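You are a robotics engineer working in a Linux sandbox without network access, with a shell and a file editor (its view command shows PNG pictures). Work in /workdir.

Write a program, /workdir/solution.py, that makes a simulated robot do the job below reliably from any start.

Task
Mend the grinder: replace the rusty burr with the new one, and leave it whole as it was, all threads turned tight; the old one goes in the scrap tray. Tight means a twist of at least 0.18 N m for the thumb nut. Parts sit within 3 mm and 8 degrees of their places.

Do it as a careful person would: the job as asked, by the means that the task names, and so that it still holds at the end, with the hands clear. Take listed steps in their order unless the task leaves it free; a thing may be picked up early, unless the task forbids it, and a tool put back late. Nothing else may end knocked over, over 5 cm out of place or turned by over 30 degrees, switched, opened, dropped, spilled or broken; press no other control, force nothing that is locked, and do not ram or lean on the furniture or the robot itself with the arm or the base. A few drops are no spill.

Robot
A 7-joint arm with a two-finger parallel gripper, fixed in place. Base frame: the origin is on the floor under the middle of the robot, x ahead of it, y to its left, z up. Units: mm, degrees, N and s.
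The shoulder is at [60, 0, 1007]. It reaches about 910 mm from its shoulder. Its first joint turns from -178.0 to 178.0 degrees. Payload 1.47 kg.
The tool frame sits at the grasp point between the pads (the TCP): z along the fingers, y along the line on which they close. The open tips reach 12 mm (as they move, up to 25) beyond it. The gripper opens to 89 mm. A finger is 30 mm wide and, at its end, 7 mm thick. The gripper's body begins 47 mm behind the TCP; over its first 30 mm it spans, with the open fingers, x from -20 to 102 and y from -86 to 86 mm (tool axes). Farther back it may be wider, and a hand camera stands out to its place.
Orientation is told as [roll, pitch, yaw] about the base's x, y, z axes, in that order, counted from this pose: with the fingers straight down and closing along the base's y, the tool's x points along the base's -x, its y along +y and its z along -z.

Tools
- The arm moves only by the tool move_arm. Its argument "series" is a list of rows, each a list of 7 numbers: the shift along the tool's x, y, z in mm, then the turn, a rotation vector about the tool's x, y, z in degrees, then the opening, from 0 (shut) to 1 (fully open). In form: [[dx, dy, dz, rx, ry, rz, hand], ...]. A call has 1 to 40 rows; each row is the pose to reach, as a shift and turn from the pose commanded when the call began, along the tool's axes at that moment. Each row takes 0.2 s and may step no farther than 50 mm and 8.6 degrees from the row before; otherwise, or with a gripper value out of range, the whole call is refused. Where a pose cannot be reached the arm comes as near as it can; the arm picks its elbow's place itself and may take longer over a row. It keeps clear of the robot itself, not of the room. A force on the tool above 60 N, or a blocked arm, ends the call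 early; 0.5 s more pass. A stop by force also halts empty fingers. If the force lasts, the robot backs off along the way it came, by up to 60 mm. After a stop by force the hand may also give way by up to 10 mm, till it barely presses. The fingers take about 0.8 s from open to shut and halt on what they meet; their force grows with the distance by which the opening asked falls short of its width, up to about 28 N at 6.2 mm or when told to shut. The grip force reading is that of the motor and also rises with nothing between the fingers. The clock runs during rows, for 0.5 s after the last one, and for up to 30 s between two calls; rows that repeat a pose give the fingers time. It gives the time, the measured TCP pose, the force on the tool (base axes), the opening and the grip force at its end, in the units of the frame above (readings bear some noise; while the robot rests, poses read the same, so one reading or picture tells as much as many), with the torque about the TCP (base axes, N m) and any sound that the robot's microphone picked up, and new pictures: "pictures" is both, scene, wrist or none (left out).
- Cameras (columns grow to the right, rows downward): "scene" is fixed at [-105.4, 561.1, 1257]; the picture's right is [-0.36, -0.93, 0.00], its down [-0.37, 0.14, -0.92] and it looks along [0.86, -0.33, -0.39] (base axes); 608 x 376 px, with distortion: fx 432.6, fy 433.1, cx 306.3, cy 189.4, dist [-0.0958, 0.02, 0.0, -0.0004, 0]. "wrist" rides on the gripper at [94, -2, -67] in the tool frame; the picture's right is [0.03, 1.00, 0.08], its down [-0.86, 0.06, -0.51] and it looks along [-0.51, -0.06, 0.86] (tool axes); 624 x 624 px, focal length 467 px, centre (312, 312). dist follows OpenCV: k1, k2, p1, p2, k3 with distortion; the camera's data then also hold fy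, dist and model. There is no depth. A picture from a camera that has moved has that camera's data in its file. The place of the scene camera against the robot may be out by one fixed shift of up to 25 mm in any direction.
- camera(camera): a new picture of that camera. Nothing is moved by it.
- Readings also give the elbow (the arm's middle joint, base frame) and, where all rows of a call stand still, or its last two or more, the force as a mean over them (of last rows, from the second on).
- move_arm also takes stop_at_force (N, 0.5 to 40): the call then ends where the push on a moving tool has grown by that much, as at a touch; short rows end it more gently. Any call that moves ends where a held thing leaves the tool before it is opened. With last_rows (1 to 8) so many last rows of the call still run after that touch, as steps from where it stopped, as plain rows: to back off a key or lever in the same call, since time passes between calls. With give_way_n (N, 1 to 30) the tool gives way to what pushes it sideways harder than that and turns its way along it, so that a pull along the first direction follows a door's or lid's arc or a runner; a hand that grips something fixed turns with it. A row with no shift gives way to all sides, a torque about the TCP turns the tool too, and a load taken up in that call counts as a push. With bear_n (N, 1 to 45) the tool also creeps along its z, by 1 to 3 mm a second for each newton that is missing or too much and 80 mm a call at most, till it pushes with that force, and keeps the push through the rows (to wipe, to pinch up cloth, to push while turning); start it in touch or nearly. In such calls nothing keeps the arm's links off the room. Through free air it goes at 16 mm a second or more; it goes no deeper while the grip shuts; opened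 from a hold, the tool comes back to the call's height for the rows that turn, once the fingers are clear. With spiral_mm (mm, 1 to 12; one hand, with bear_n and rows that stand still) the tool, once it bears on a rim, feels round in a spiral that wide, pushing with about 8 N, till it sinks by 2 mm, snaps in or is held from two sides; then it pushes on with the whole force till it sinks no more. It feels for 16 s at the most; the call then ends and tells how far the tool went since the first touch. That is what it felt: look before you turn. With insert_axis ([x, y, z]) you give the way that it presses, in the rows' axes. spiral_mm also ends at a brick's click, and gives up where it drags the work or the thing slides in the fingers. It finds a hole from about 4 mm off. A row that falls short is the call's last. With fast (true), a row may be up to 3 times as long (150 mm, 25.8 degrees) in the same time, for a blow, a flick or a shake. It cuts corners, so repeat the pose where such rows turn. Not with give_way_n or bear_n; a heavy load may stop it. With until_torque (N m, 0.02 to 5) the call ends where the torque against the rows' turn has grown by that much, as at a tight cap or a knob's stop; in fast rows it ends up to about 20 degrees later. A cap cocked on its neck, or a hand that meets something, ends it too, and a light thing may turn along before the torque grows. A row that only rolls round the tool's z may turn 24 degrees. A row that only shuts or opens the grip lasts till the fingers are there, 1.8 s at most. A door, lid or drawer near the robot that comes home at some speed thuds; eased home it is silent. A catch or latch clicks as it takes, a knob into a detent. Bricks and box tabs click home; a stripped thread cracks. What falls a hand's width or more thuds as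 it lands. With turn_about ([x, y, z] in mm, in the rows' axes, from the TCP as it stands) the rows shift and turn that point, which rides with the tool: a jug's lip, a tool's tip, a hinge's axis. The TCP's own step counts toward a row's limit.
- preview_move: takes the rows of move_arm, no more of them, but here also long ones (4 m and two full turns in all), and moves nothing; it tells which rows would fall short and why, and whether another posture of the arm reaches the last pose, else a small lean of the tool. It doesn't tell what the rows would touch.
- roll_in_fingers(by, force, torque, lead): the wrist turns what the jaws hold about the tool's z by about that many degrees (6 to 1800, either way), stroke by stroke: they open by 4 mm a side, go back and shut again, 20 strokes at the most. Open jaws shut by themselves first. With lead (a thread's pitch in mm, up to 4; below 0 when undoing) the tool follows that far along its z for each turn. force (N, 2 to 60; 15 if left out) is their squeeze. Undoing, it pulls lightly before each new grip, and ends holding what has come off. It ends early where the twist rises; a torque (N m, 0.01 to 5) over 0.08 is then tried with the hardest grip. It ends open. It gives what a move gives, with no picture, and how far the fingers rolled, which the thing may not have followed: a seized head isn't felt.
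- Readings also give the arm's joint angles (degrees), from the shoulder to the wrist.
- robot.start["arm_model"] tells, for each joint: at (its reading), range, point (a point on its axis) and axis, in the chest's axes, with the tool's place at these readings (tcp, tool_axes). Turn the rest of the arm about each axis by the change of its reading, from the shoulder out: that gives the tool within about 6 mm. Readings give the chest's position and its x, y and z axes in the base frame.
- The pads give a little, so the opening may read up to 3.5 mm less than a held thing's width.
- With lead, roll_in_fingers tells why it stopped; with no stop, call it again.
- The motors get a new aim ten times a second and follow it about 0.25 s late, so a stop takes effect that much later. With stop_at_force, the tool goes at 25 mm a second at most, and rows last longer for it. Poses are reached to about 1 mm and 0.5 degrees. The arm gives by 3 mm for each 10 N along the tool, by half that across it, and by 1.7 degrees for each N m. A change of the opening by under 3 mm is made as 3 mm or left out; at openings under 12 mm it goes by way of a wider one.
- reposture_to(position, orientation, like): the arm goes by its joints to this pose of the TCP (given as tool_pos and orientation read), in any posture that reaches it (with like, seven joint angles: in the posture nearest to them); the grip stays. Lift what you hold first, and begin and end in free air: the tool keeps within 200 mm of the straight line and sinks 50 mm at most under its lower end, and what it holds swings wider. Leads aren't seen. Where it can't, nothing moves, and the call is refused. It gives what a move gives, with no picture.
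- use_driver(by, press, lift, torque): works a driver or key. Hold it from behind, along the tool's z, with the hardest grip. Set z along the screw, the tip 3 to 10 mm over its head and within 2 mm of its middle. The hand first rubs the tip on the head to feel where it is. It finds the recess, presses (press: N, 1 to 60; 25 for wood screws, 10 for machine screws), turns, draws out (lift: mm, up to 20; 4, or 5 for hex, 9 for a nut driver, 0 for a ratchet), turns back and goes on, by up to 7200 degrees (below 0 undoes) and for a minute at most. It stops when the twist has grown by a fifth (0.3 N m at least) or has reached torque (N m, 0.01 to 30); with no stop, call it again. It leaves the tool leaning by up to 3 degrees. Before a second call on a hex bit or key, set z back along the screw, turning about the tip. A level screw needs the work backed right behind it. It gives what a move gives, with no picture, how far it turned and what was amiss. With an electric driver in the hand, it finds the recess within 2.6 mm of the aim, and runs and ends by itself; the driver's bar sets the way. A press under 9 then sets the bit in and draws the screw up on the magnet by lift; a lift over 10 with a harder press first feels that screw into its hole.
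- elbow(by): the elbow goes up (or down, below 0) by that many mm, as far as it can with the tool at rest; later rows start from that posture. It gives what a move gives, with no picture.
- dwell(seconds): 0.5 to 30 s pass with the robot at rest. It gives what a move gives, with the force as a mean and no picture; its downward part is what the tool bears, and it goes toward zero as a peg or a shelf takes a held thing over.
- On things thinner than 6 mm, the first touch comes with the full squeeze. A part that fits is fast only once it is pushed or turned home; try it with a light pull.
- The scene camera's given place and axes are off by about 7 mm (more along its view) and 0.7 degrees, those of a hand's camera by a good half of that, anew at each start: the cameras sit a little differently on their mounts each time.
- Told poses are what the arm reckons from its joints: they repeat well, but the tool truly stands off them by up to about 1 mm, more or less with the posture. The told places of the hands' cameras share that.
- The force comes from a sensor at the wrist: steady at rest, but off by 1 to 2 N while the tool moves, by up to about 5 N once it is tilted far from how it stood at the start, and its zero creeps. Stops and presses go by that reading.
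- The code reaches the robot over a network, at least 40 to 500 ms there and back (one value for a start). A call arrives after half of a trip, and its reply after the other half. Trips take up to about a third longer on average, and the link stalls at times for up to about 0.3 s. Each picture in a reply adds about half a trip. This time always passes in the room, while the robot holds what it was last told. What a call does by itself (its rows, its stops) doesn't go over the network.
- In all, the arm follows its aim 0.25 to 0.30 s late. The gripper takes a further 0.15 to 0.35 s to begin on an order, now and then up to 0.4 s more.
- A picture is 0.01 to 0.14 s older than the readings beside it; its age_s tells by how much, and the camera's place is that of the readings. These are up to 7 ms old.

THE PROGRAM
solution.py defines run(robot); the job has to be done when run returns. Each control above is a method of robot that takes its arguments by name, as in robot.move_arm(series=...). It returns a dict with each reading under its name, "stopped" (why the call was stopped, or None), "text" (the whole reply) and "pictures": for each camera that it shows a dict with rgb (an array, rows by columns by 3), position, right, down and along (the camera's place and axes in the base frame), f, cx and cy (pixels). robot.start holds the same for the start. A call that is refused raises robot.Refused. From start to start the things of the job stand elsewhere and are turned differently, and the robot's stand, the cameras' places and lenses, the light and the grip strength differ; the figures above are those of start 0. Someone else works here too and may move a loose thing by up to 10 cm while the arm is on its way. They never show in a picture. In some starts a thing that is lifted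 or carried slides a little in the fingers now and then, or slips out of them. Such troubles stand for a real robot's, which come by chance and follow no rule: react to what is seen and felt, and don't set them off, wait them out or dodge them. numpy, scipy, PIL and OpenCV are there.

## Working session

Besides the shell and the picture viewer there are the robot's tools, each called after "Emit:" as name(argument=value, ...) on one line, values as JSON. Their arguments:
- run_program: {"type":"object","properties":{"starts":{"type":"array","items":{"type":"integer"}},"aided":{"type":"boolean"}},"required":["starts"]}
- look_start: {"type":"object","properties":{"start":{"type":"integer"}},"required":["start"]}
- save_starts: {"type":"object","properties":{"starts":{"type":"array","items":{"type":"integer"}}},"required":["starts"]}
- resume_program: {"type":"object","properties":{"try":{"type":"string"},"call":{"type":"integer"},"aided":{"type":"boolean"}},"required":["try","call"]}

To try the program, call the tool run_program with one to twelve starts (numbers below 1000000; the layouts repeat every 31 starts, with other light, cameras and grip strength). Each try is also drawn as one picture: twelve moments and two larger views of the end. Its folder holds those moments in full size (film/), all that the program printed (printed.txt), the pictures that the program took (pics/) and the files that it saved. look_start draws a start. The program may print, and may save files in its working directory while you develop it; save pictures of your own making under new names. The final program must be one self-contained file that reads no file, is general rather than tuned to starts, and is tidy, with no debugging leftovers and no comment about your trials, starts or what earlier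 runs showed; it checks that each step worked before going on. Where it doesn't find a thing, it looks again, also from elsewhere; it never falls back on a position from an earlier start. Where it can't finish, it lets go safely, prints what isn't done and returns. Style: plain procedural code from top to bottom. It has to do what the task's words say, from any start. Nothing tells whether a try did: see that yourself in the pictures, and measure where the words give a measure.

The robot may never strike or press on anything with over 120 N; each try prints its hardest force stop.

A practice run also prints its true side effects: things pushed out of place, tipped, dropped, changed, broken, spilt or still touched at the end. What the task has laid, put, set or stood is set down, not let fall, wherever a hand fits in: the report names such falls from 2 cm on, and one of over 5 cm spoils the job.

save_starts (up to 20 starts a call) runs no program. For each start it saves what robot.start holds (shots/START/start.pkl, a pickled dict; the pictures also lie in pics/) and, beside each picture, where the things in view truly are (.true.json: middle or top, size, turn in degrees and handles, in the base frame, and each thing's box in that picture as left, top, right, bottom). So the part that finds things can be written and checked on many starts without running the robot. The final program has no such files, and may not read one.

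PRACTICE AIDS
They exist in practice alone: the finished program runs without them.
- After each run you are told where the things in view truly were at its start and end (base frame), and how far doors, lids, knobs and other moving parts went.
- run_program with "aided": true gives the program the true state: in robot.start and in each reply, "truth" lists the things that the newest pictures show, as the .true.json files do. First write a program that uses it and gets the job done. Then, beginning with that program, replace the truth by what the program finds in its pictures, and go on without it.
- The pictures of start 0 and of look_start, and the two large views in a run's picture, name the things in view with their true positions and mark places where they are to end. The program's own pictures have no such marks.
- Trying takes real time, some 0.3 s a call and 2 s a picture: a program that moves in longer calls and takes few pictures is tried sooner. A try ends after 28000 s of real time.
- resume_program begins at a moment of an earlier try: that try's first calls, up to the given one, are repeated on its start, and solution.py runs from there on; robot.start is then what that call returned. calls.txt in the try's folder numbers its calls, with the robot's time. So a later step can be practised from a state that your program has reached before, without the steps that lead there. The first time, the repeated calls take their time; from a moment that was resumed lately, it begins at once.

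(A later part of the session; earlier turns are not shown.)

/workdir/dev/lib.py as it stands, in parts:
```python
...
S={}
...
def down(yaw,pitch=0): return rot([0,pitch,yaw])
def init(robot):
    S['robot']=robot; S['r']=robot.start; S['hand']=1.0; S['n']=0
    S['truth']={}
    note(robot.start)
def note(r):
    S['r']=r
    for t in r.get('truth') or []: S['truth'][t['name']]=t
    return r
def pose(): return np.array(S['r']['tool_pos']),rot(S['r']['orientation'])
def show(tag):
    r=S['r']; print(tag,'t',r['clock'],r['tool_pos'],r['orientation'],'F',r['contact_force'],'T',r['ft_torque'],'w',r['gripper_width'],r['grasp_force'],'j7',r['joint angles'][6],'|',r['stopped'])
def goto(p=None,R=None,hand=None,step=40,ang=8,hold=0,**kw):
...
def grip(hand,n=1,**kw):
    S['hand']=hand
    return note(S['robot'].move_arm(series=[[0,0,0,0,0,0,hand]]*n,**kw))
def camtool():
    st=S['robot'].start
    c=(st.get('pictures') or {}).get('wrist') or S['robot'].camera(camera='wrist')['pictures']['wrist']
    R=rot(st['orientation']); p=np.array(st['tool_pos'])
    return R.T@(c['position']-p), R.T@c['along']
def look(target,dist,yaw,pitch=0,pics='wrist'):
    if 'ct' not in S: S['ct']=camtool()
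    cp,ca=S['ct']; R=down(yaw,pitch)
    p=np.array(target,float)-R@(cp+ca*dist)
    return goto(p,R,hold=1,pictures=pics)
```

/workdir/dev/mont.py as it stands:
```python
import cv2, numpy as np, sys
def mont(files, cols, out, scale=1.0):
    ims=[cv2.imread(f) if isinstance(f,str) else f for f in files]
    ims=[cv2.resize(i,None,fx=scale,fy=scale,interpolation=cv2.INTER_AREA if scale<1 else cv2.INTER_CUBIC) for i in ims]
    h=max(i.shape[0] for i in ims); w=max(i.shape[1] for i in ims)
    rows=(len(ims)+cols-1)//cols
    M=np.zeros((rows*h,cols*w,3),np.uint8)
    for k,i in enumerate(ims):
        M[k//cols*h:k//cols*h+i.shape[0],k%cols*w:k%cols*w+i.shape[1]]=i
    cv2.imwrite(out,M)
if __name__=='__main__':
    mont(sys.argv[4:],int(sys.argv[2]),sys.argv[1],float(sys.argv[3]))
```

```bash
cd /workdir; grep -v chest runs/005_start11/printed.txt | cut -c1-250 | head -36;  ls runs/005_start11/pics/*.png; python3 dev/mont.py /tmp/a.png 3 1 $(ls runs/005_start11/pics/*wrist.png | tail -9 | sed -n '1p;2p;4p;5p;7p;9p')
```

```text
touch 1.00 t 13.8 [400.7, 519.5, 747.3] [0.2, -0.2, -130.1] F [-0.2, -0.6, 0.3] T [0.09, -0.02, 0.01] w 88.8 0.1 j7 -1.4 | stopped in row 23: the force on the tool changed by as much as was asked; the commanded pose now lies on the row's line, as far
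clock: 13.8
tool_pos: [400.7, 519.5, 747.3]
orientation: [0.2, -0.2, -130.1]
contact_force: [-0.2, -0.6, 0.3]
ft_torque: [0.09, -0.02, 0.01]
gripper_width: 88.8
grasp_force: 0.1
joint angles: [68.2, 46.5, -14.4, 88.1, 14.0, 47.4, -1.4]
elbow: [163.9, 225.1, 1172.1]
joints allow a turn about the tool's z of: [200.0, -210.0]
stopped in row 23: the force on the tool changed by as much as was asked; the commanded pose now lies on the row's line, as far along as the tool got
   dwell t 15.2 [400.6, 519.5, 747.3] [0.2, -0.2, -130.1] F [-0.1, -0.1, 0.5] T [0.03, 0.0, 0.0] w 88.8 0.1 j7 -1.3 | None
   up t 16.2 [400.0, 519.6, 769.4] [0.2, -0.2, -130.0] F [0.0, -0.2, 0.0] T [0.02, 0.01, 0.0] w 88.8 0.0 j7 -0.9 | None
touch 0.80 t 21.1 [400.0, 520.2, 753.5] [0.2, -0.2, -130.0] F [-0.4, -0.5, 0.6] T [0.04, -0.03, 0.02] w 70.8 0.3 j7 -1.0 | stopped in row 11: the force on the tool changed by as much as was asked; the commanded pose now lies on the row's line, as far
   dwell t 22.5 [400.1, 520.3, 753.5] [0.2, -0.2, -130.0] F [-0.2, -0.6, 0.6] T [0.04, -0.01, 0.01] w 70.8 0.5 j7 -1.0 | None
   up t 23.7 [399.6, 519.5, 769.8] [0.2, -0.2, -130.0] F [-0.2, -0.4, 0.2] T [0.05, -0.03, 0.01] w 70.8 0.1 j7 -0.7 | None
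touch 0.60 t 28.2 [400.2, 519.6, 757.5] [0.2, -0.2, -130.1] F [0.1, -0.3, 0.3] T [0.04, -0.01, 0.0] w 52.8 0.1 j7 -0.8 | stopped in row 8: the force on the tool changed by as much as was asked; the commanded pose now lies on the row's line, as far al
   dwell t 29.4 [400.2, 519.6, 757.5] [0.2, -0.2, -130.1] F [0.0, 0.0, -0.1] T [0.0, -0.01, 0.01] w 52.8 0.1 j7 -0.8 | None
   up t 30.5 [399.8, 519.9, 769.2] [0.3, -0.3, -130.0] F [-0.3, -0.9, 0.2] T [0.13, -0.03, 0.0] w 52.8 0.0 j7 -0.5 | None
touch 0.45 t 34.7 [399.8, 520.6, 759.2] [0.2, -0.2, -130.1] F [-0.1, -0.7, 0.8] T [0.07, 0.01, 0.01] w 40.0 0.2 j7 -0.5 | stopped in row 8: the force on the tool changed by as much as was asked; the commanded pose now lies on the row's line, as far a
   dwell t 36.0 [399.9, 520.6, 759.2] [0.2, -0.2, -130.1] F [0.0, -0.4, 0.5] T [0.05, 0.03, 0.02] w 40.0 0.1 j7 -0.5 | None
   up t 37.0 [399.5, 519.1, 769.8] [0.2, -0.2, -130.1] F [0.1, -0.6, -0.3] T [0.08, 0.02, 0.0] w 40.0 0.2 j7 -0.4 | None
touch 0.30 t 41.2 [400.2, 519.4, 760.3] [0.2, -0.2, -130.1] F [-0.2, -0.4, 0.4] T [0.11, -0.05, 0.01] w 26.7 0.2 j7 -0.5 | stopped in row 7: the force on the tool changed by as much as was asked; the commanded pose now lies on the row's line, as far 
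   dwell t 42.5 [400.3, 519.3, 760.3] [0.2, -0.2, -130.1] F [-0.3, -0.7, 0.1] T [0.12, -0.02, 0.01] w 26.7 0.1 j7 -0.5 | None
   up t 43.5 [399.0, 520.0, 770.0] [0.2, -0.2, -130.1] F [0.0, -0.8, -0.4] T [0.11, 0.0, 0.01] w 26.7 0.1 j7 -0.2 | None
touch 0.20 t 47.7 [399.6, 520.6, 760.2] [0.2, -0.2, -130.1] F [-0.5, -0.5, 0.3] T [0.04, -0.07, 0.01] w 18.1 0.0 j7 -0.3 | stopped in row 8: the force on the tool changed by as much as was asked; the commanded pose now lies on the row's line, as far 
   dwell t 49.0 [399.7, 520.7, 760.2] [0.2, -0.2, -130.1] F [-0.4, -0.2, 0.0] T [0.03, -0.05, 0.0] w 18.1 0.0 j7 -0.2 | None
   up t 50.0 [400.1, 519.4, 769.4] [0.2, -0.2, -130.1] F [0.0, -0.5, 0.1] T [0.06, 0.0, 0.0] w 18.1 0.1 j7 -0.2 | None
touch 0.00 t 54.5 [400.3, 520.1, 759.5] [0.2, -0.2, -130.1] F [-0.3, -0.7, 1.1] T [0.05, -0.01, 0.01] w 0.0 22.8 j7 -0.2 | stopped in row 8: the force on the tool changed by as much as was asked; the commanded pose now lies on the row's line, as far 
   dwell t 55.8 [399.9, 519.0, 759.3] [0.2, -0.2, -130.1] F [0.3, -0.5, 0.2] T [0.07, 0.04, 0.0] w 0.0 21.7 j7 -0.2 | None
   up t 56.9 [400.2, 519.9, 769.7] [0.2, -0.2, -130.1] F [-0.3, -0.2, -0.1] T [0.03, -0.03, 0.01] w 0.0 22.8 j7 0.0 | None
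burr top t 61.2 [297.2, 462.5, 813.5] [0.1, 29.8, -130.1] F [-0.1, -0.7, -0.3] T [0.09, 0.01, 0.0] w 88.8 0.0 j7 32.9 | None
burr side t 66.4 [281.8, 446.6, 759.8] [0.7, 70.3, -129.1] F [0.5, -1.4, -0.4] T [0.07, 0.03, 0.14] w 88.8 0.2 j7 24.4 | None
burr side t 67.6 [281.7, 446.6, 759.5] [0.5, 70.2, -129.3] F [0.3, -1.3, -0.3] T [0.05, 0.03, 0.12] w 88.8 0.0 j7 24.4 | None
at nut t 77.7 [431.1, 344.7, 913.6] [-0.1, -0.3, -48.8] F [0.5, -0.2, 0.2] T [0.02, 0.05, 0.01] w 40.0 0.0 j7 -70.1 | None
runs/005_start11/pics/000_scene.png
runs/005_start11/pics/000_wrist.png
runs/005_start11/pics/040_wrist.png
runs/005_start11/pics/043_wrist.png
runs/005_start11/pics/045_wrist.png
runs/005_start11/pics/047_scene.png
runs/005_start11/pics/047_wrist.png
runs/005_start11/pics/048_scene.png
runs/005_start11/pics/048_wrist.png
runs/005_start11/pics/049_scene.png
runs/005_start11/pics/049_wrist.png
runs/005_start11/pics/050_scene.png
runs/005_start11/pics/050_wrist.png
runs/005_start11/pics/053_wrist.png
runs/005_start11/pics/056_wrist.png
```

View /tmp/a.png

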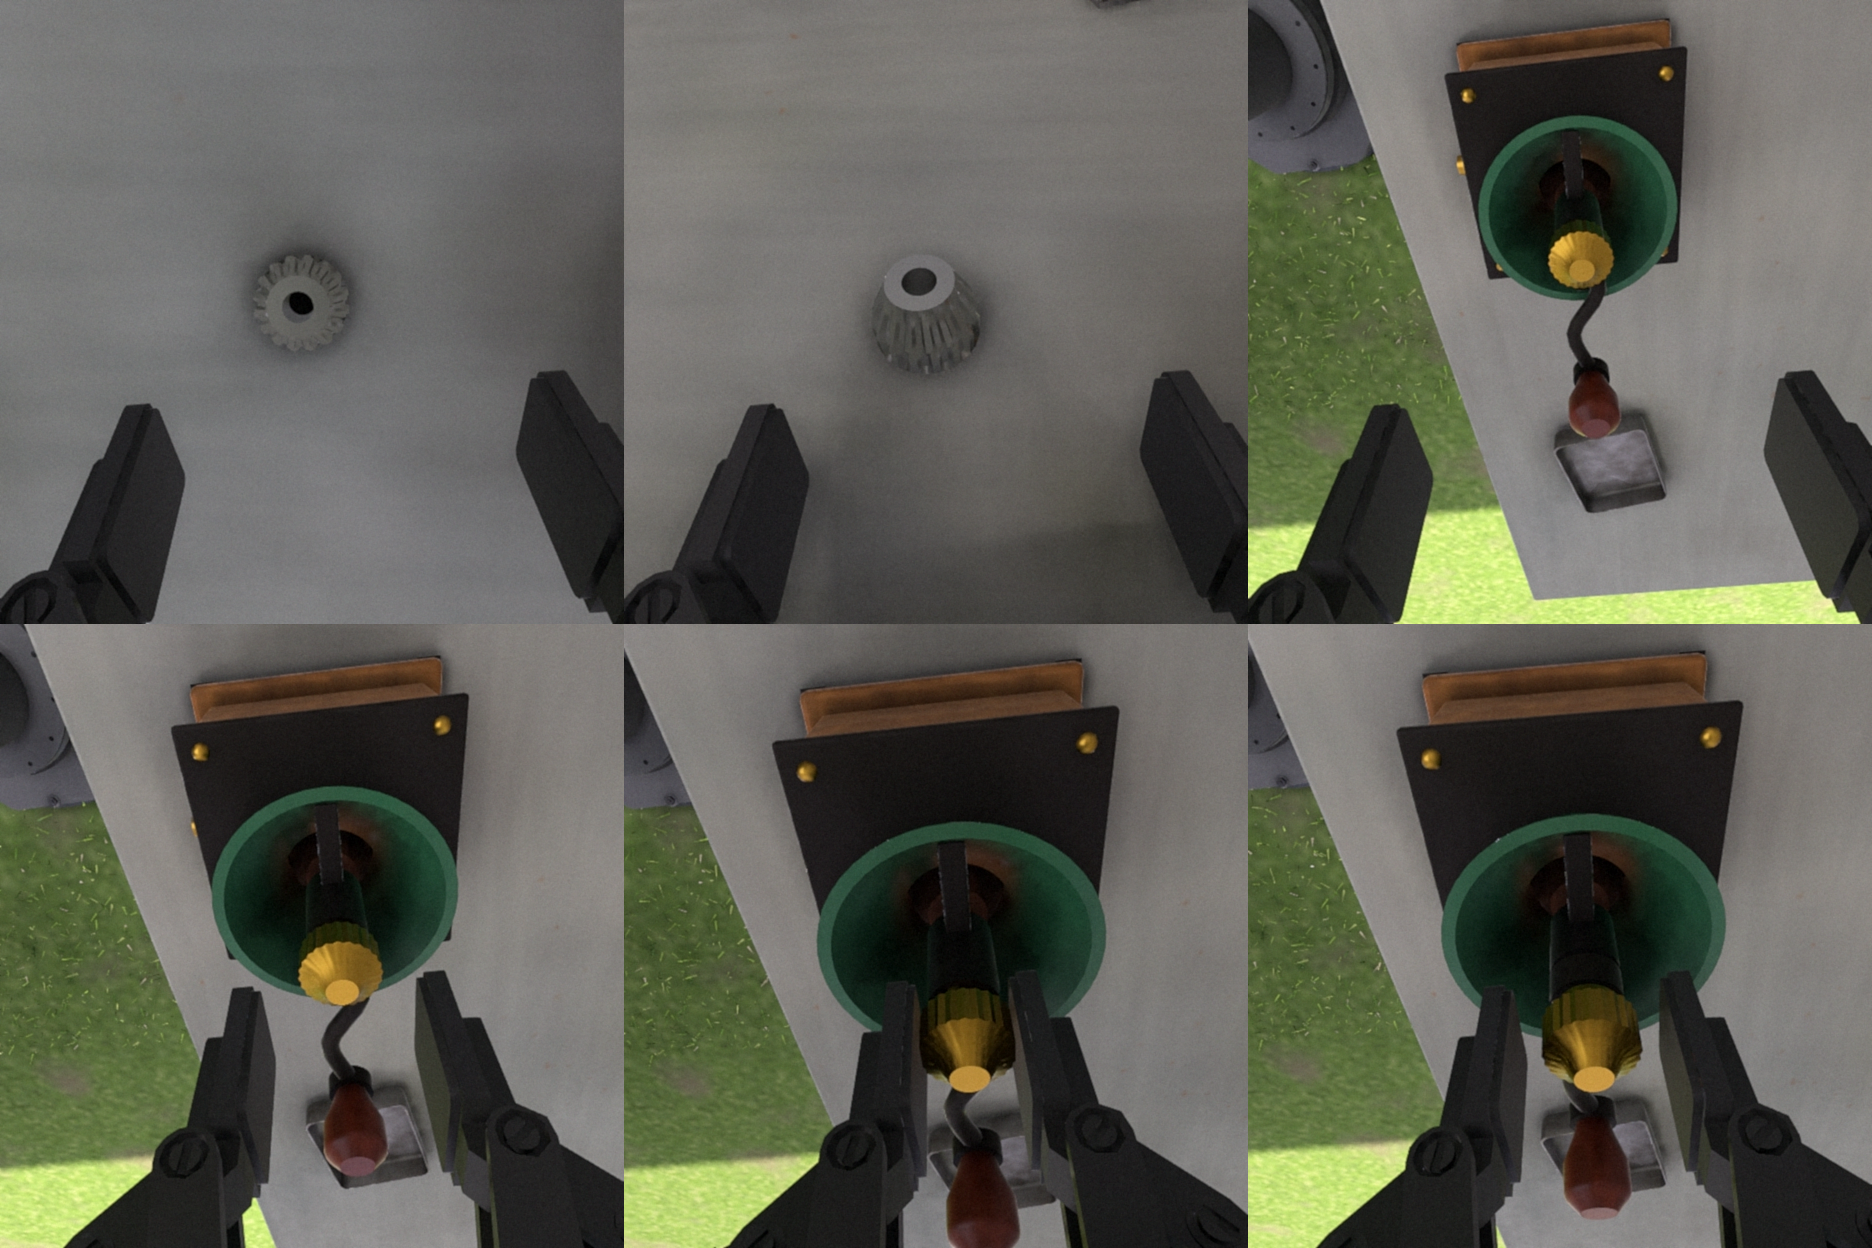

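```bash
cd /workdir; cat > dev/e1.py <<'E'
def tr(*names):
    note(S['robot'].camera(camera='wrist'))
    for n in names:
        t=S['truth'].get(n); print('    ',n,t and (t['centre'],t['yaw'],t['tilt'],t['foot_top_z']))
def run(robot):
    init(robot)
    T=S['truth']
    for k in range(4):
        r=note(robot.roll_in_fingers(by=-1080,force=20,lead=-1.0)); show('roll'); print(r['text'].split('1.0]]')[-1]); print({k:v for k,v in r.items() if k not in ('text','truth','pictures')})
        tr('thumb nut','crank','coffee grinder')
        if r['gripper_width']<30: break
    S['hand']=0
    p,R=pose()
    goto(p+[0,0,30],step=5,pictures='both'); show('lift')
    tr('thumb nut','crank','coffee grinder')
    goto([430,344,990],down(-49),pictures='wrist')
    goto([530,180,990],down(-49))
    goto([530,180,780])
    goto([530,180,750],step=2,stop_at_force=3); show('touch')
    tr('thumb nut')
    grip(0.5,2)
    goto([530,180,830],pictures='wrist')
    tr('thumb nut')
    goto([530,180,990],hand=1)
    goto([430,344,1000],down(-139))
    look([430,344,890],170,-139,0)
    look([430,344,890],170,-139,30)
    goto([430,344,1000],down(-90))
    goto([430,344,1000],down(0))
    look([430,344,890],190,10,-45); show('side')
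    goto([430,344,1000],down(-49))
E
cat dev/lib.py dev/e1.py > solution.py
```

```text
(no output)
```

Emit:
resume_program(try="runs/005_start11", call=44, aided=true)

```text
start 11: the program crashed; ended at 299 s after 4 calls; force stops 0; side effects: mill nut is still touched; picture: runs/006_start11/film.png
truly, at the start (base frame, mm): coffee grinder middle [427.0, 342.0, 818.0], turned -49.0 degrees; new burr middle [309.0, 497.0, 748.0], turned -46.0 degrees; hopper middle [430.0, 344.0, 845.0], turned -49.0 degrees; crank middle [458.0, 312.0, 897.0], turned -49.0 degrees; thumb nut middle [430.0, 344.0, 898.0], turned -49.0 degrees; rusty burr middle [430.0, 344.0, 825.0], turned -49.0 degrees; mill scrap top [661.0, 98.0, 739.0], turned -36.0 degrees
truly, at the end (base frame, mm): coffee grinder middle [427.0, 341.0, 818.0], turned -49.0 degrees; new burr middle [309.0, 497.0, 748.0], turned -46.0 degrees; hopper middle [430.0, 344.0, 845.0], turned -49.0 degrees; crank middle [460.0, 310.0, 893.0], turned -49.0 degrees; thumb nut middle [430.0, 344.0, 910.0], turned -117.0 degrees; rusty burr middle [430.0, 344.0, 825.0], turned -49.0 degrees; mill scrap top [661.0, 98.0, 739.0], turned -36.0 degrees; scrap tray middle [661.0, 98.0, 747.0], turned -36.0 degrees; leaflet middle [748.0, 564.0, 866.0], turned -30.0 degrees
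roll t 279.8 [430.2, 344.3, 918.8] [-1.2, 0.2, 63.2] F [-0.2, -0.4, 0.4] T [0.05, -0.03, 0.01] w 37.9 0.0 j7 -160.7 | None

fingers rolled: -830.0
strokes: 6
{'stopped': None, 'clock': 279.8, 'tool_pos': [430.2, 344.3, 918.8], 'orientation': [-1.2, 0.2, 63.2], 'contact_force': [-0.2, -0.4, 0.4], 'mean force': [-0.15, -0.32, 0.25], 'ft_torque': [0.05, -0.03, 0.01], 'gripper_width': 37.9, 'grasp_force': 0.0, 'joint angles': [154.0, -58.3, -85.8, 109.0, -59.7, 84.2, -160.7], 'elbow': [305.1, -61.1, 1164.1], 'chest position': [0.2, -0.0, 1007.0], 'chest axes': [[1.0, 0.0, 0.0], [0.0, 1.0, 0.0], [0.0, 0.0, 1.0]], 'fingers rolled': -830.0, 'strokes': 6}
     thumb nut ([430.0, 344.0, 904.0], 62.0, 0, [892.0, 917.0])
     crank ([460.0, 310.0, 893.0], -49.0, 8, [865.0, 921.0])
     coffee grinder ([427.0, 341.0, 818.0], -49.0, 0, [735.0, 901.0])
roll t 298.1 [430.1, 343.9, 923.7] [-1.0, 0.1, 63.4] F [-0.1, -0.5, -0.1] T [0.07, -0.01, 0.0] w 25.2 27.7 j7 -161.1 | it has come off its thread and is still held

fingers rolled: -180.0
strokes: 2
stopped: it has come off its thread and is still held
{'stopped': 'it has come off its thread and is still held', 'clock': 298.1, 'tool_pos': [430.1, 343.9, 923.7], 'orientation': [-1.0, 0.1, 63.4], 'contact_force': [-0.1, -0.5, -0.1], 'ft_torque': [0.07, -0.01, 0.0], 'gripper_width': 25.2, 'grasp_force': 27.7, 'joint angles': [153.8, -58.0, -85.2, 108.7, -59.2, 84.5, -161.1], 'elbow': [304.0, -62.0, 1165.9], 'chest position': [0.2, -0.0, 1007.0], 'chest axes': [[1.0, 0.0, 0.0], [0.0, 1.0, 0.0], [0.0, 0.0, 1.0]], 'fingers rolled': -180.0, 'strokes': 2}
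     thumb nut ([430.0, 344.0, 910.0], -117.0, 2, [897.0, 922.0])
     crank ([460.0, 310.0, 893.0], -49.0, 8, [865.0, 921.0])
     coffee grinder ([427.0, 341.0, 818.0], -49.0, 0, [735.0, 901.0])
Traceback (most recent call last):
  File "solution.py", line 53, in run
    p,R=pose()
        ~~~~^^
  File "solution.py", line 15, in pose
    def pose(): return np.array(S['r']['tool_pos']),rot(S['r']['orientation'])
                                ~~~~~~^^^^^^^^^^^^
KeyError: 'tool_pos'
```

```bash
cd /workdir; d=$(ls -d runs/* | tail -1); echo $d; cut -c1-700 $d/printed.txt | head -30; ls $d/pics/*.png
```

```text
runs/006_start11
roll t 279.8 [430.2, 344.3, 918.8] [-1.2, 0.2, 63.2] F [-0.2, -0.4, 0.4] T [0.05, -0.03, 0.01] w 37.9 0.0 j7 -160.7 | None

fingers rolled: -830.0
strokes: 6
{'stopped': None, 'clock': 279.8, 'tool_pos': [430.2, 344.3, 918.8], 'orientation': [-1.2, 0.2, 63.2], 'contact_force': [-0.2, -0.4, 0.4], 'mean force': [-0.15, -0.32, 0.25], 'ft_torque': [0.05, -0.03, 0.01], 'gripper_width': 37.9, 'grasp_force': 0.0, 'joint angles': [154.0, -58.3, -85.8, 109.0, -59.7, 84.2, -160.7], 'elbow': [305.1, -61.1, 1164.1], 'chest position': [0.2, -0.0, 1007.0], 'chest axes': [[1.0, 0.0, 0.0], [0.0, 1.0, 0.0], [0.0, 0.0, 1.0]], 'fingers rolled': -830.0, 'strokes': 6}
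     thumb nut ([430.0, 344.0, 904.0], 62.0, 0, [892.0, 917.0])
     crank ([460.0, 310.0, 893.0], -49.0, 8, [865.0, 921.0])
     coffee grinder ([427.0, 341.0, 818.0], -49.0, 0, [735.0, 901.0])
roll t 298.1 [430.1, 343.9, 923.7] [-1.0, 0.1, 63.4] F [-0.1, -0.5, -0.1] T [0.07, -0.01, 0.0] w 25.2 27.7 j7 -161.1 | it has come off its thread and is still held

fingers rolled: -180.0
strokes: 2
stopped: it has come off its thread and is still held
{'stopped': 'it has come off its thread and is still held', 'clock': 298.1, 'tool_pos': [430.1, 343.9, 923.7], 'orientation': [-1.0, 0.1, 63.4], 'contact_force': [-0.1, -0.5, -0.1], 'ft_torque': [0.07, -0.01, 0.0], 'gripper_width': 25.2, 'grasp_force': 27.7, 'joint angles': [153.8, -58.0, -85.2, 108.7, -59.2, 84.5, -161.1], 'elbow': [304.0, -62.0, 1165.9], 'chest position': [0.2, -0.0, 1007.0], 'chest axes': [[1.0, 0.0, 0.0], [0.0, 1.0, 0.0], [0.0, 0.0, 1.0]], 'fingers rolled': -180.0, 'strokes': 2}
     thumb nut ([430.0, 344.0, 910.0], -117.0, 2, [897.0, 922.0])
     crank ([460.0, 310.0, 893.0], -49.0, 8, [865.0, 921.0])
     coffee grinder ([427.0, 341.0, 818.0], -49.0, 0, [735.0, 901.0])
Traceback (most recent call last):
  File "solution.py", line 53, in run
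    p,R=pose()
        ~~~~^^
  File "solution.py", line 15, in pose
    def pose(): return np.array(S['r']['tool_pos']),rot(S['r']['orientation'])
                                ~~~~~~^^^^^^^^^^^^
KeyError: 'tool_pos'
runs/006_start11/pics/059_wrist.png
runs/006_start11/pics/062_wrist.png
runs/006_start11/pics/065_wrist.png
```

```bash
cd /workdir; tail -5 runs/006_start11/calls.txt; sed -i "s/^    S\['r'\]=r$/    if 'tool_pos' in r: S['r']=r/" dev/lib.py; cat >> dev/lib.py <<'E'
def tr(*names,cam='wrist'):
    if cam: note(S['robot'].camera(camera=cam))
    for n in names:
        t=S['truth'].get(n); print('    ',n,t and (t['centre'],t['yaw'],t['tilt'],t['foot_top_z']))
E
cat > dev/e1.py <<'E'
def run(robot):
    init(robot)
    T=S['truth']
    S['hand']=0
    S['ct']=camtool()
    p,R=pose()
    goto(p+[0,0,30],step=5,pictures='both'); show('lift')
    tr('thumb nut','crank','coffee grinder',cam=None)
    goto([430,344,990],down(-49),pictures='wrist')
    goto([570,240,990],down(-49))
    goto([570,240,780])
    goto([570,240,750],step=2,stop_at_force=3); show('touch')
    tr('thumb nut')
    grip(0.5,2)
    goto([570,240,830],pictures='wrist')
    tr('thumb nut',cam=None)
    goto([570,240,990],hand=1)
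    goto([430,344,1000],down(-139),pictures='scene')
    look([430,344,890],170,-139,0)
    look([430,344,890],190,-139,30)
    goto([430,344,1000],down(-90),pictures='scene')
    goto([430,344,1000],down(0))
    look([430,344,890],190,10,-45); show('side')
    goto([430,344,1000],down(-49))
E
cat dev/lib.py dev/e1.py > solution.py
```

```text
44 210.3 s camera
45 279.8 s roll_in_fingers
46 280.1 s camera
47 298.1 s roll_in_fingers
48 298.4 s camera
```

Emit:
resume_program(try="runs/006_start11", call=47, aided=true)

```text
start 11: the program ran to its end; ended at 336 s after 17 calls; force stops 0; side effects: none; picture: runs/007_start11/film.png
truly, at the start (base frame, mm): coffee grinder middle [427.0, 342.0, 818.0], turned -49.0 degrees; new burr middle [309.0, 497.0, 748.0], turned -46.0 degrees; hopper middle [430.0, 344.0, 845.0], turned -49.0 degrees; crank middle [458.0, 312.0, 897.0], turned -49.0 degrees; thumb nut middle [430.0, 344.0, 898.0], turned -49.0 degrees; rusty burr middle [430.0, 344.0, 825.0], turned -49.0 degrees; mill scrap top [661.0, 98.0, 739.0], turned -36.0 degrees
truly, at the end (base frame, mm): coffee grinder middle [427.0, 341.0, 818.0], turned -49.0 degrees; new burr middle [309.0, 497.0, 748.0], turned -46.0 degrees; hopper middle [430.0, 344.0, 845.0], turned -49.0 degrees; crank middle [460.0, 310.0, 893.0], turned -49.0 degrees; thumb nut middle [571.0, 241.0, 747.0], turned 131.0 degrees; rusty burr middle [430.0, 344.0, 825.0], turned -49.0 degrees; mill scrap top [661.0, 98.0, 739.0], turned -36.0 degrees; leaflet middle [748.0, 564.0, 866.0], turned -30.0 degrees; scrap tray middle [661.0, 98.0, 747.0], turned -36.0 degrees
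lift t 300.6 [429.9, 343.8, 953.7] [-1.0, 0.1, 63.4] F [-0.2, -0.2, -0.2] T [0.03, -0.03, 0.0] w 25.2 28.0 j7 -162.2 | None
     thumb nut ([430.0, 344.0, 940.0], -117.0, 2, [927.0, 952.0])
     crank ([460.0, 310.0, 893.0], -49.0, 8, [865.0, 921.0])
     coffee grinder ([427.0, 341.0, 818.0], -49.0, 0, [735.0, 901.0])
touch t 312.1 [571.2, 240.6, 761.4] [0.2, 0.0, -48.9] F [0.0, -0.2, 0.3] T [0.0, 0.01, 0.01] w 25.2 28.1 j7 -71.1 | stopped in row 12: the force on the tool changed by as much as was asked; the commanded pose now lies on the row's line, as far along as the tool got
     thumb nut ([571.0, 241.0, 748.0], 131.0, 1, [735.0, 760.0])
     thumb nut ([571.0, 241.0, 747.0], 131.0, 0, [735.0, 759.0])
side t 333.0 [353.5, 344.4, 943.0] [-0.1, -44.9, 10.0] F [0.1, -0.7, -0.6] T [0.06, -0.04, 0.04] w 88.8 0.0 j7 -70.2 | None
```

```bash
cd /workdir; d=$(ls -d runs/* | tail -1); echo $d;  ls $d/pics/*.png; tail -1 $d/calls.txt; python3 dev/mont.py /tmp/a.png 3 1 $(ls $d/pics/*wrist.png | tail -6)  $(ls $d/pics/*scene.png | tail -3)
```

```text
runs/007_start11
runs/007_start11/pics/066_wrist.png
runs/007_start11/pics/067_scene.png
runs/007_start11/pics/067_wrist.png
runs/007_start11/pics/068_wrist.png
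runs/007_start11/pics/072_wrist.png
runs/007_start11/pics/074_wrist.png
runs/007_start11/pics/077_scene.png
runs/007_start11/pics/078_wrist.png
runs/007_start11/pics/079_wrist.png
runs/007_start11/pics/080_scene.png
runs/007_start11/pics/082_wrist.png
64 336.1 s move_arm
```

View /tmp/a.png

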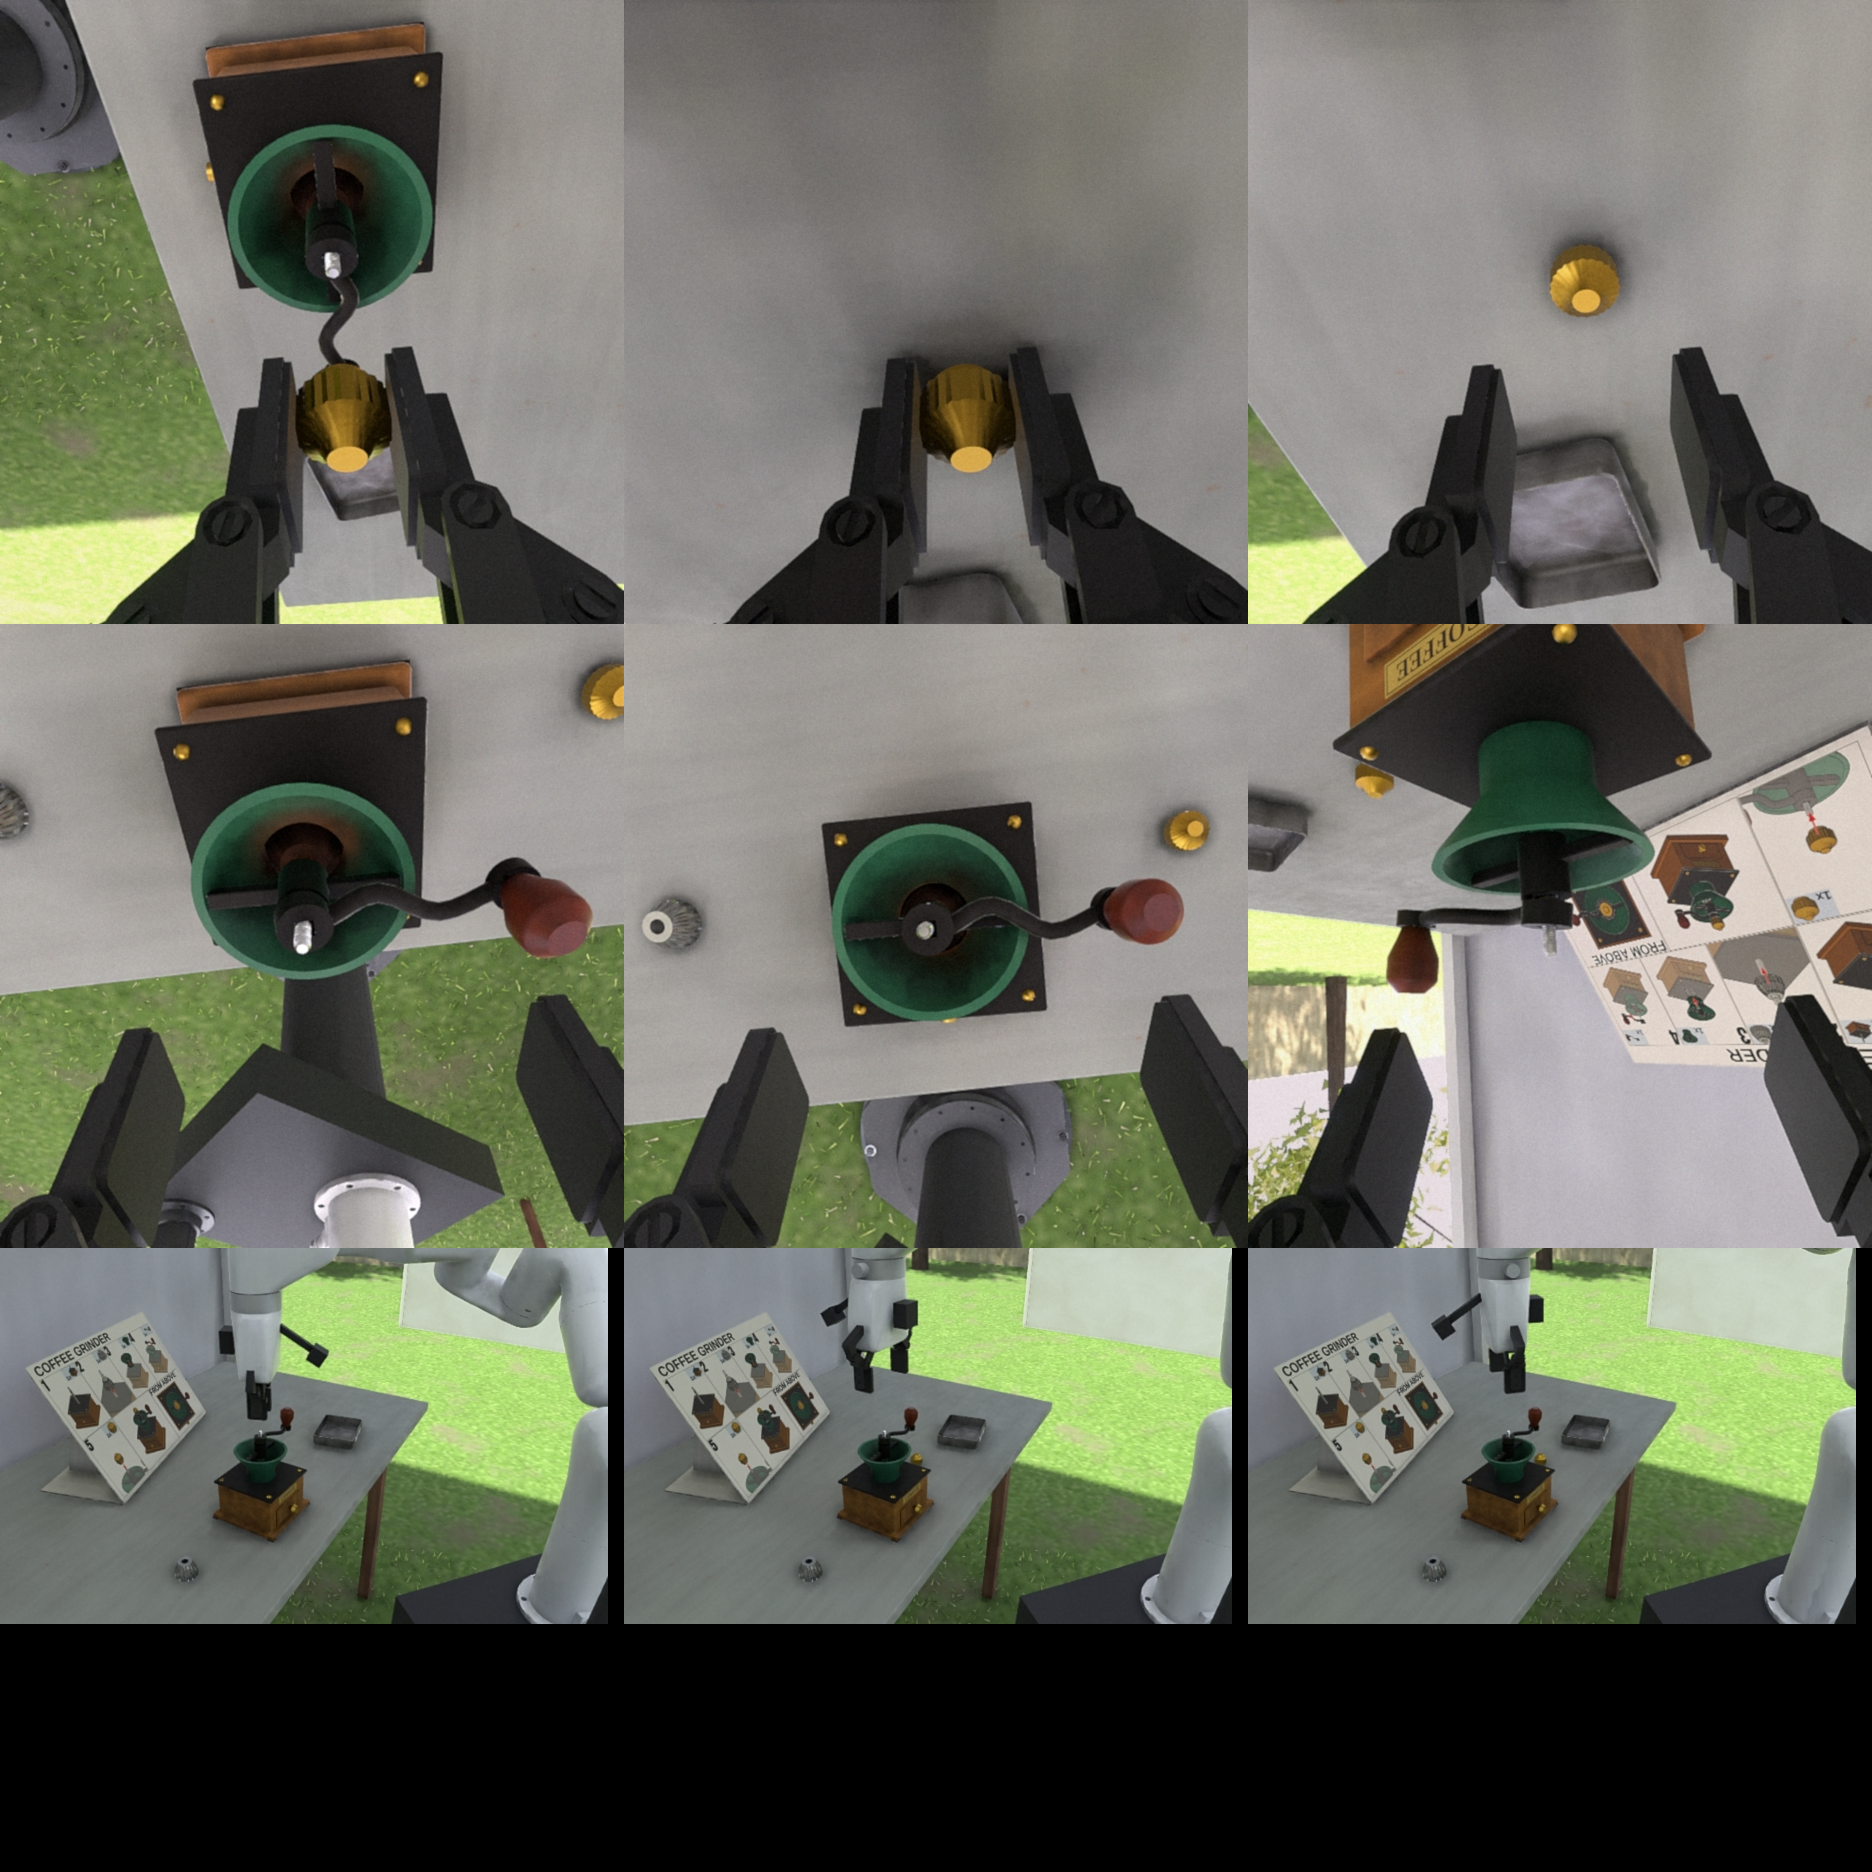

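```bash
cd /workdir; cat > dev/e1.py <<'E'
def fine(p,R=None,**kw):
    goto(p,R,**kw); goto(p,R)
def run(robot):
    init(robot)
    T=S['truth']
    S['ct']=camtool()
    ax=np.array([430.1,344.0,0])
    goto(ax+[0,0,940],down(-49),hand=0.4)
    fine(ax+[0,0,904],down(-49),step=10); show('at crank')
    grip(0,1,pictures='wrist'); show('grip'); tr('crank','hopper',cam=None)
    goto(ax+[0,0,915],step=2); show('lift');tr('crank','hopper')
    goto(ax+[0,0,950],step=5,pictures='wrist'); show('lift');tr('crank','hopper',cam=None)
    note(robot.dwell(seconds=1)); print(S['r']['mean force'])
    goto([420,520,950],down(-100))
    goto([420,520,785],down(-100))
    goto([420,520,750],step=2,stop_at_force=3); show('touch'); tr('crank')
    grip(0.5,2)
    goto([420,520,830],hand=1,pictures='wrist'); tr('crank',cam=None)
    look([420,520,745],135,-100,30)
    goto([420,520,1000],down(-49))
    goto(ax+[0,0,960],down(-49),hand=0.4,pictures='wrist')
    fine(ax+[0,0,889],down(-49),step=10); show('at hopper')
    grip(0,1,pictures='wrist'); show('grip'); tr('hopper',cam=None)
    goto(ax+[0,0,915],step=3); show('lift');tr('hopper')
    goto(ax+[0,0,1000],step=8,pictures='wrist'); show('lift');tr('hopper','rusty burr',cam=None)
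    note(robot.dwell(seconds=1)); print(S['r']['mean force'])
    goto([290,620,1000],down(-100))
    goto([290,620,830],down(-100))
    goto([290,620,790],step=2,stop_at_force=3); show('touch'); tr('hopper')
    grip(0.45,2)
    goto([290,620,900],pictures='wrist'); tr('hopper',cam=None)
    goto(hand=1)
    look([290,620,798],160,-100,30)
    goto([290,620,1000],down(-100))
    goto(ax+[0,0,960],down(-49),pictures='wrist')
    look([430,344,890],150,-49,30)
    goto([430,344,1000],down(0))
    look([430,344,860],170,10,-45); show('side')
    goto([430,344,1000],down(-49))
E
cat dev/lib.py dev/e1.py > solution.py
```

```text
(no output)
```

Emit:
resume_program(try="runs/007_start11", call=64, aided=true)

```text
start 11: the program ran to its end; ended at 402 s after 39 calls; force stops 0; side effects: mill hopper on the floor; picture: runs/008_start11/film.png
truly, at the start (base frame, mm): coffee grinder middle [427.0, 342.0, 818.0], turned -49.0 degrees; new burr middle [309.0, 497.0, 748.0], turned -46.0 degrees; hopper middle [430.0, 344.0, 845.0], turned -49.0 degrees; crank middle [458.0, 312.0, 897.0], turned -49.0 degrees; thumb nut middle [430.0, 344.0, 898.0], turned -49.0 degrees; rusty burr middle [430.0, 344.0, 825.0], turned -49.0 degrees; mill scrap top [661.0, 98.0, 739.0], turned -36.0 degrees
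truly, at the end (base frame, mm): coffee grinder middle [428.0, 340.0, 818.0], turned -49.0 degrees; new burr middle [309.0, 497.0, 748.0], turned -46.0 degrees; crank middle [609.0, 515.0, 743.0], turned 158.0 degrees; thumb nut middle [571.0, 241.0, 747.0], turned 131.0 degrees; rusty burr middle [431.0, 342.0, 825.0], turned -45.0 degrees; mill scrap top [661.0, 98.0, 739.0], turned -36.0 degrees; leaflet middle [748.0, 564.0, 866.0], turned -30.0 degrees; scrap tray middle [661.0, 98.0, 747.0], turned -36.0 degrees
at crank t 341.2 [430.4, 343.9, 903.7] [0.0, 0.2, -49.0] F [-0.3, -0.1, 0.7] T [0.01, -0.04, 0.01] w 35.6 0.0 j7 -60.4 | None
grip t 342.8 [430.5, 343.8, 903.8] [0.0, 0.2, -49.0] F [-0.2, -0.2, 0.7] T [-0.01, -0.03, 0.04] w 17.6 27.7 j7 -60.4 | None
     crank ([460.0, 310.0, 893.0], -49.0, 8, [865.0, 921.0])
     hopper ([430.0, 344.0, 845.0], -49.0, 0, [813.0, 877.0])
lift t 345.0 [430.3, 344.0, 914.6] [0.0, 0.3, -49.0] F [-0.4, -0.2, -1.0] T [0.04, -0.03, 0.0] w 17.6 28.3 j7 -60.9 | None
     crank ([460.0, 310.0, 904.0], -49.0, 8, [876.0, 931.0])
     hopper ([430.0, 344.0, 845.0], -49.0, 0, [813.0, 877.0])
lift t 347.9 [430.0, 344.0, 950.3] [0.0, 0.2, -49.0] F [-0.2, -0.5, -0.8] T [0.1, 0.0, 0.01] w 17.6 28.1 j7 -62.4 | None
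     crank ([459.0, 310.0, 940.0], -49.0, 8, [912.0, 967.0])
     hopper ([430.0, 344.0, 845.0], -49.0, 0, [813.0, 877.0])
[-0.28, -0.46, -0.74]
touch t 354.1 [426.5, 442.2, 942.6] [0.3, 0.0, -77.8] F [-0.3, -0.5, -0.4] T [0.09, -0.02, 0.02] w 17.6 28.1 j7 -18.7 | None
     crank ([436.0, 398.0, 932.0], -78.0, 8, [904.0, 960.0])
     crank ([609.0, 515.0, 743.0], 158.0, 160, [706.0, 780.0])
at hopper t 367.7 [430.4, 344.0, 888.7] [0.2, 0.0, -48.9] F [-0.2, 0.1, 0.0] T [-0.04, -0.04, 0.0] w 35.6 0.0 j7 -46.5 | None
grip t 369.1 [430.2, 343.9, 888.7] [0.1, 0.0, -48.9] F [-1.0, -0.5, 0.0] T [-0.02, -0.02, 0.01] w 21.1 28.0 j7 -46.5 | None
     hopper ([431.0, 343.0, 845.0], -41.0, 0, [813.0, 877.0])
lift t 371.9 [430.1, 343.5, 915.3] [0.2, 0.0, -48.9] F [-0.2, 0.0, -2.9] T [0.0, -0.02, 0.0] w 21.1 27.7 j7 -47.4 | None
     hopper ([431.0, 342.0, 871.0], -41.0, 0, [839.0, 903.0])
lift t 375.4 [430.4, 343.3, 1000.0] [0.2, 0.0, -49.0] F [0.2, -0.1, -2.3] T [-0.01, 0.02, 0.01] w 21.1 27.5 j7 -49.8 | None
     hopper ([431.0, 342.0, 956.0], -41.0, 0, [924.0, 988.0])
     rusty burr ([431.0, 342.0, 825.0], -45.0, 0, [813.0, 838.0])
[-0.14, -0.07, -2.54]
touch t 381.9 [375.9, 451.1, 996.0] [0.5, 0.5, -68.9] F [-0.3, -0.3, -2.7] T [0.04, -0.05, 0.01] w 21.1 27.6 j7 -24.0 | None
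     hopper ([376.0, 450.0, 952.0], -61.0, 1, [919.0, 984.0])
     hopper ([264.0, 397.0, 30.0], -138.0, 68, [-37.0, 97.0])
side t 398.6 [374.7, 347.3, 910.9] [0.5, -45.1, 9.7] F [0.1, 0.1, -0.4] T [-0.02, -0.02, -0.04] w 88.8 0.1 j7 -69.7 | None
```

```bash
cd /workdir; d=$(ls -d runs/* | tail -1); echo $d;  ls $d/pics/*.png | xargs -n1 basename | xargs; tail -1 $d/calls.txt; python3 dev/mont.py /tmp/a.png 3 1 $(ls $d/pics/*wrist.png | sed -n '2p;4p;7p;8p;9p;14p;15p;16p;17p')
```

```text
runs/008_start11
086_wrist.png 090_wrist.png 092_wrist.png 093_wrist.png 099_wrist.png 101_wrist.png 102_wrist.png 104_wrist.png 107_wrist.png 110_wrist.png 111_wrist.png 116_wrist.png 118_wrist.png 120_wrist.png 122_wrist.png 124_wrist.png 126_wrist.png
103 401.6 s move_arm
```

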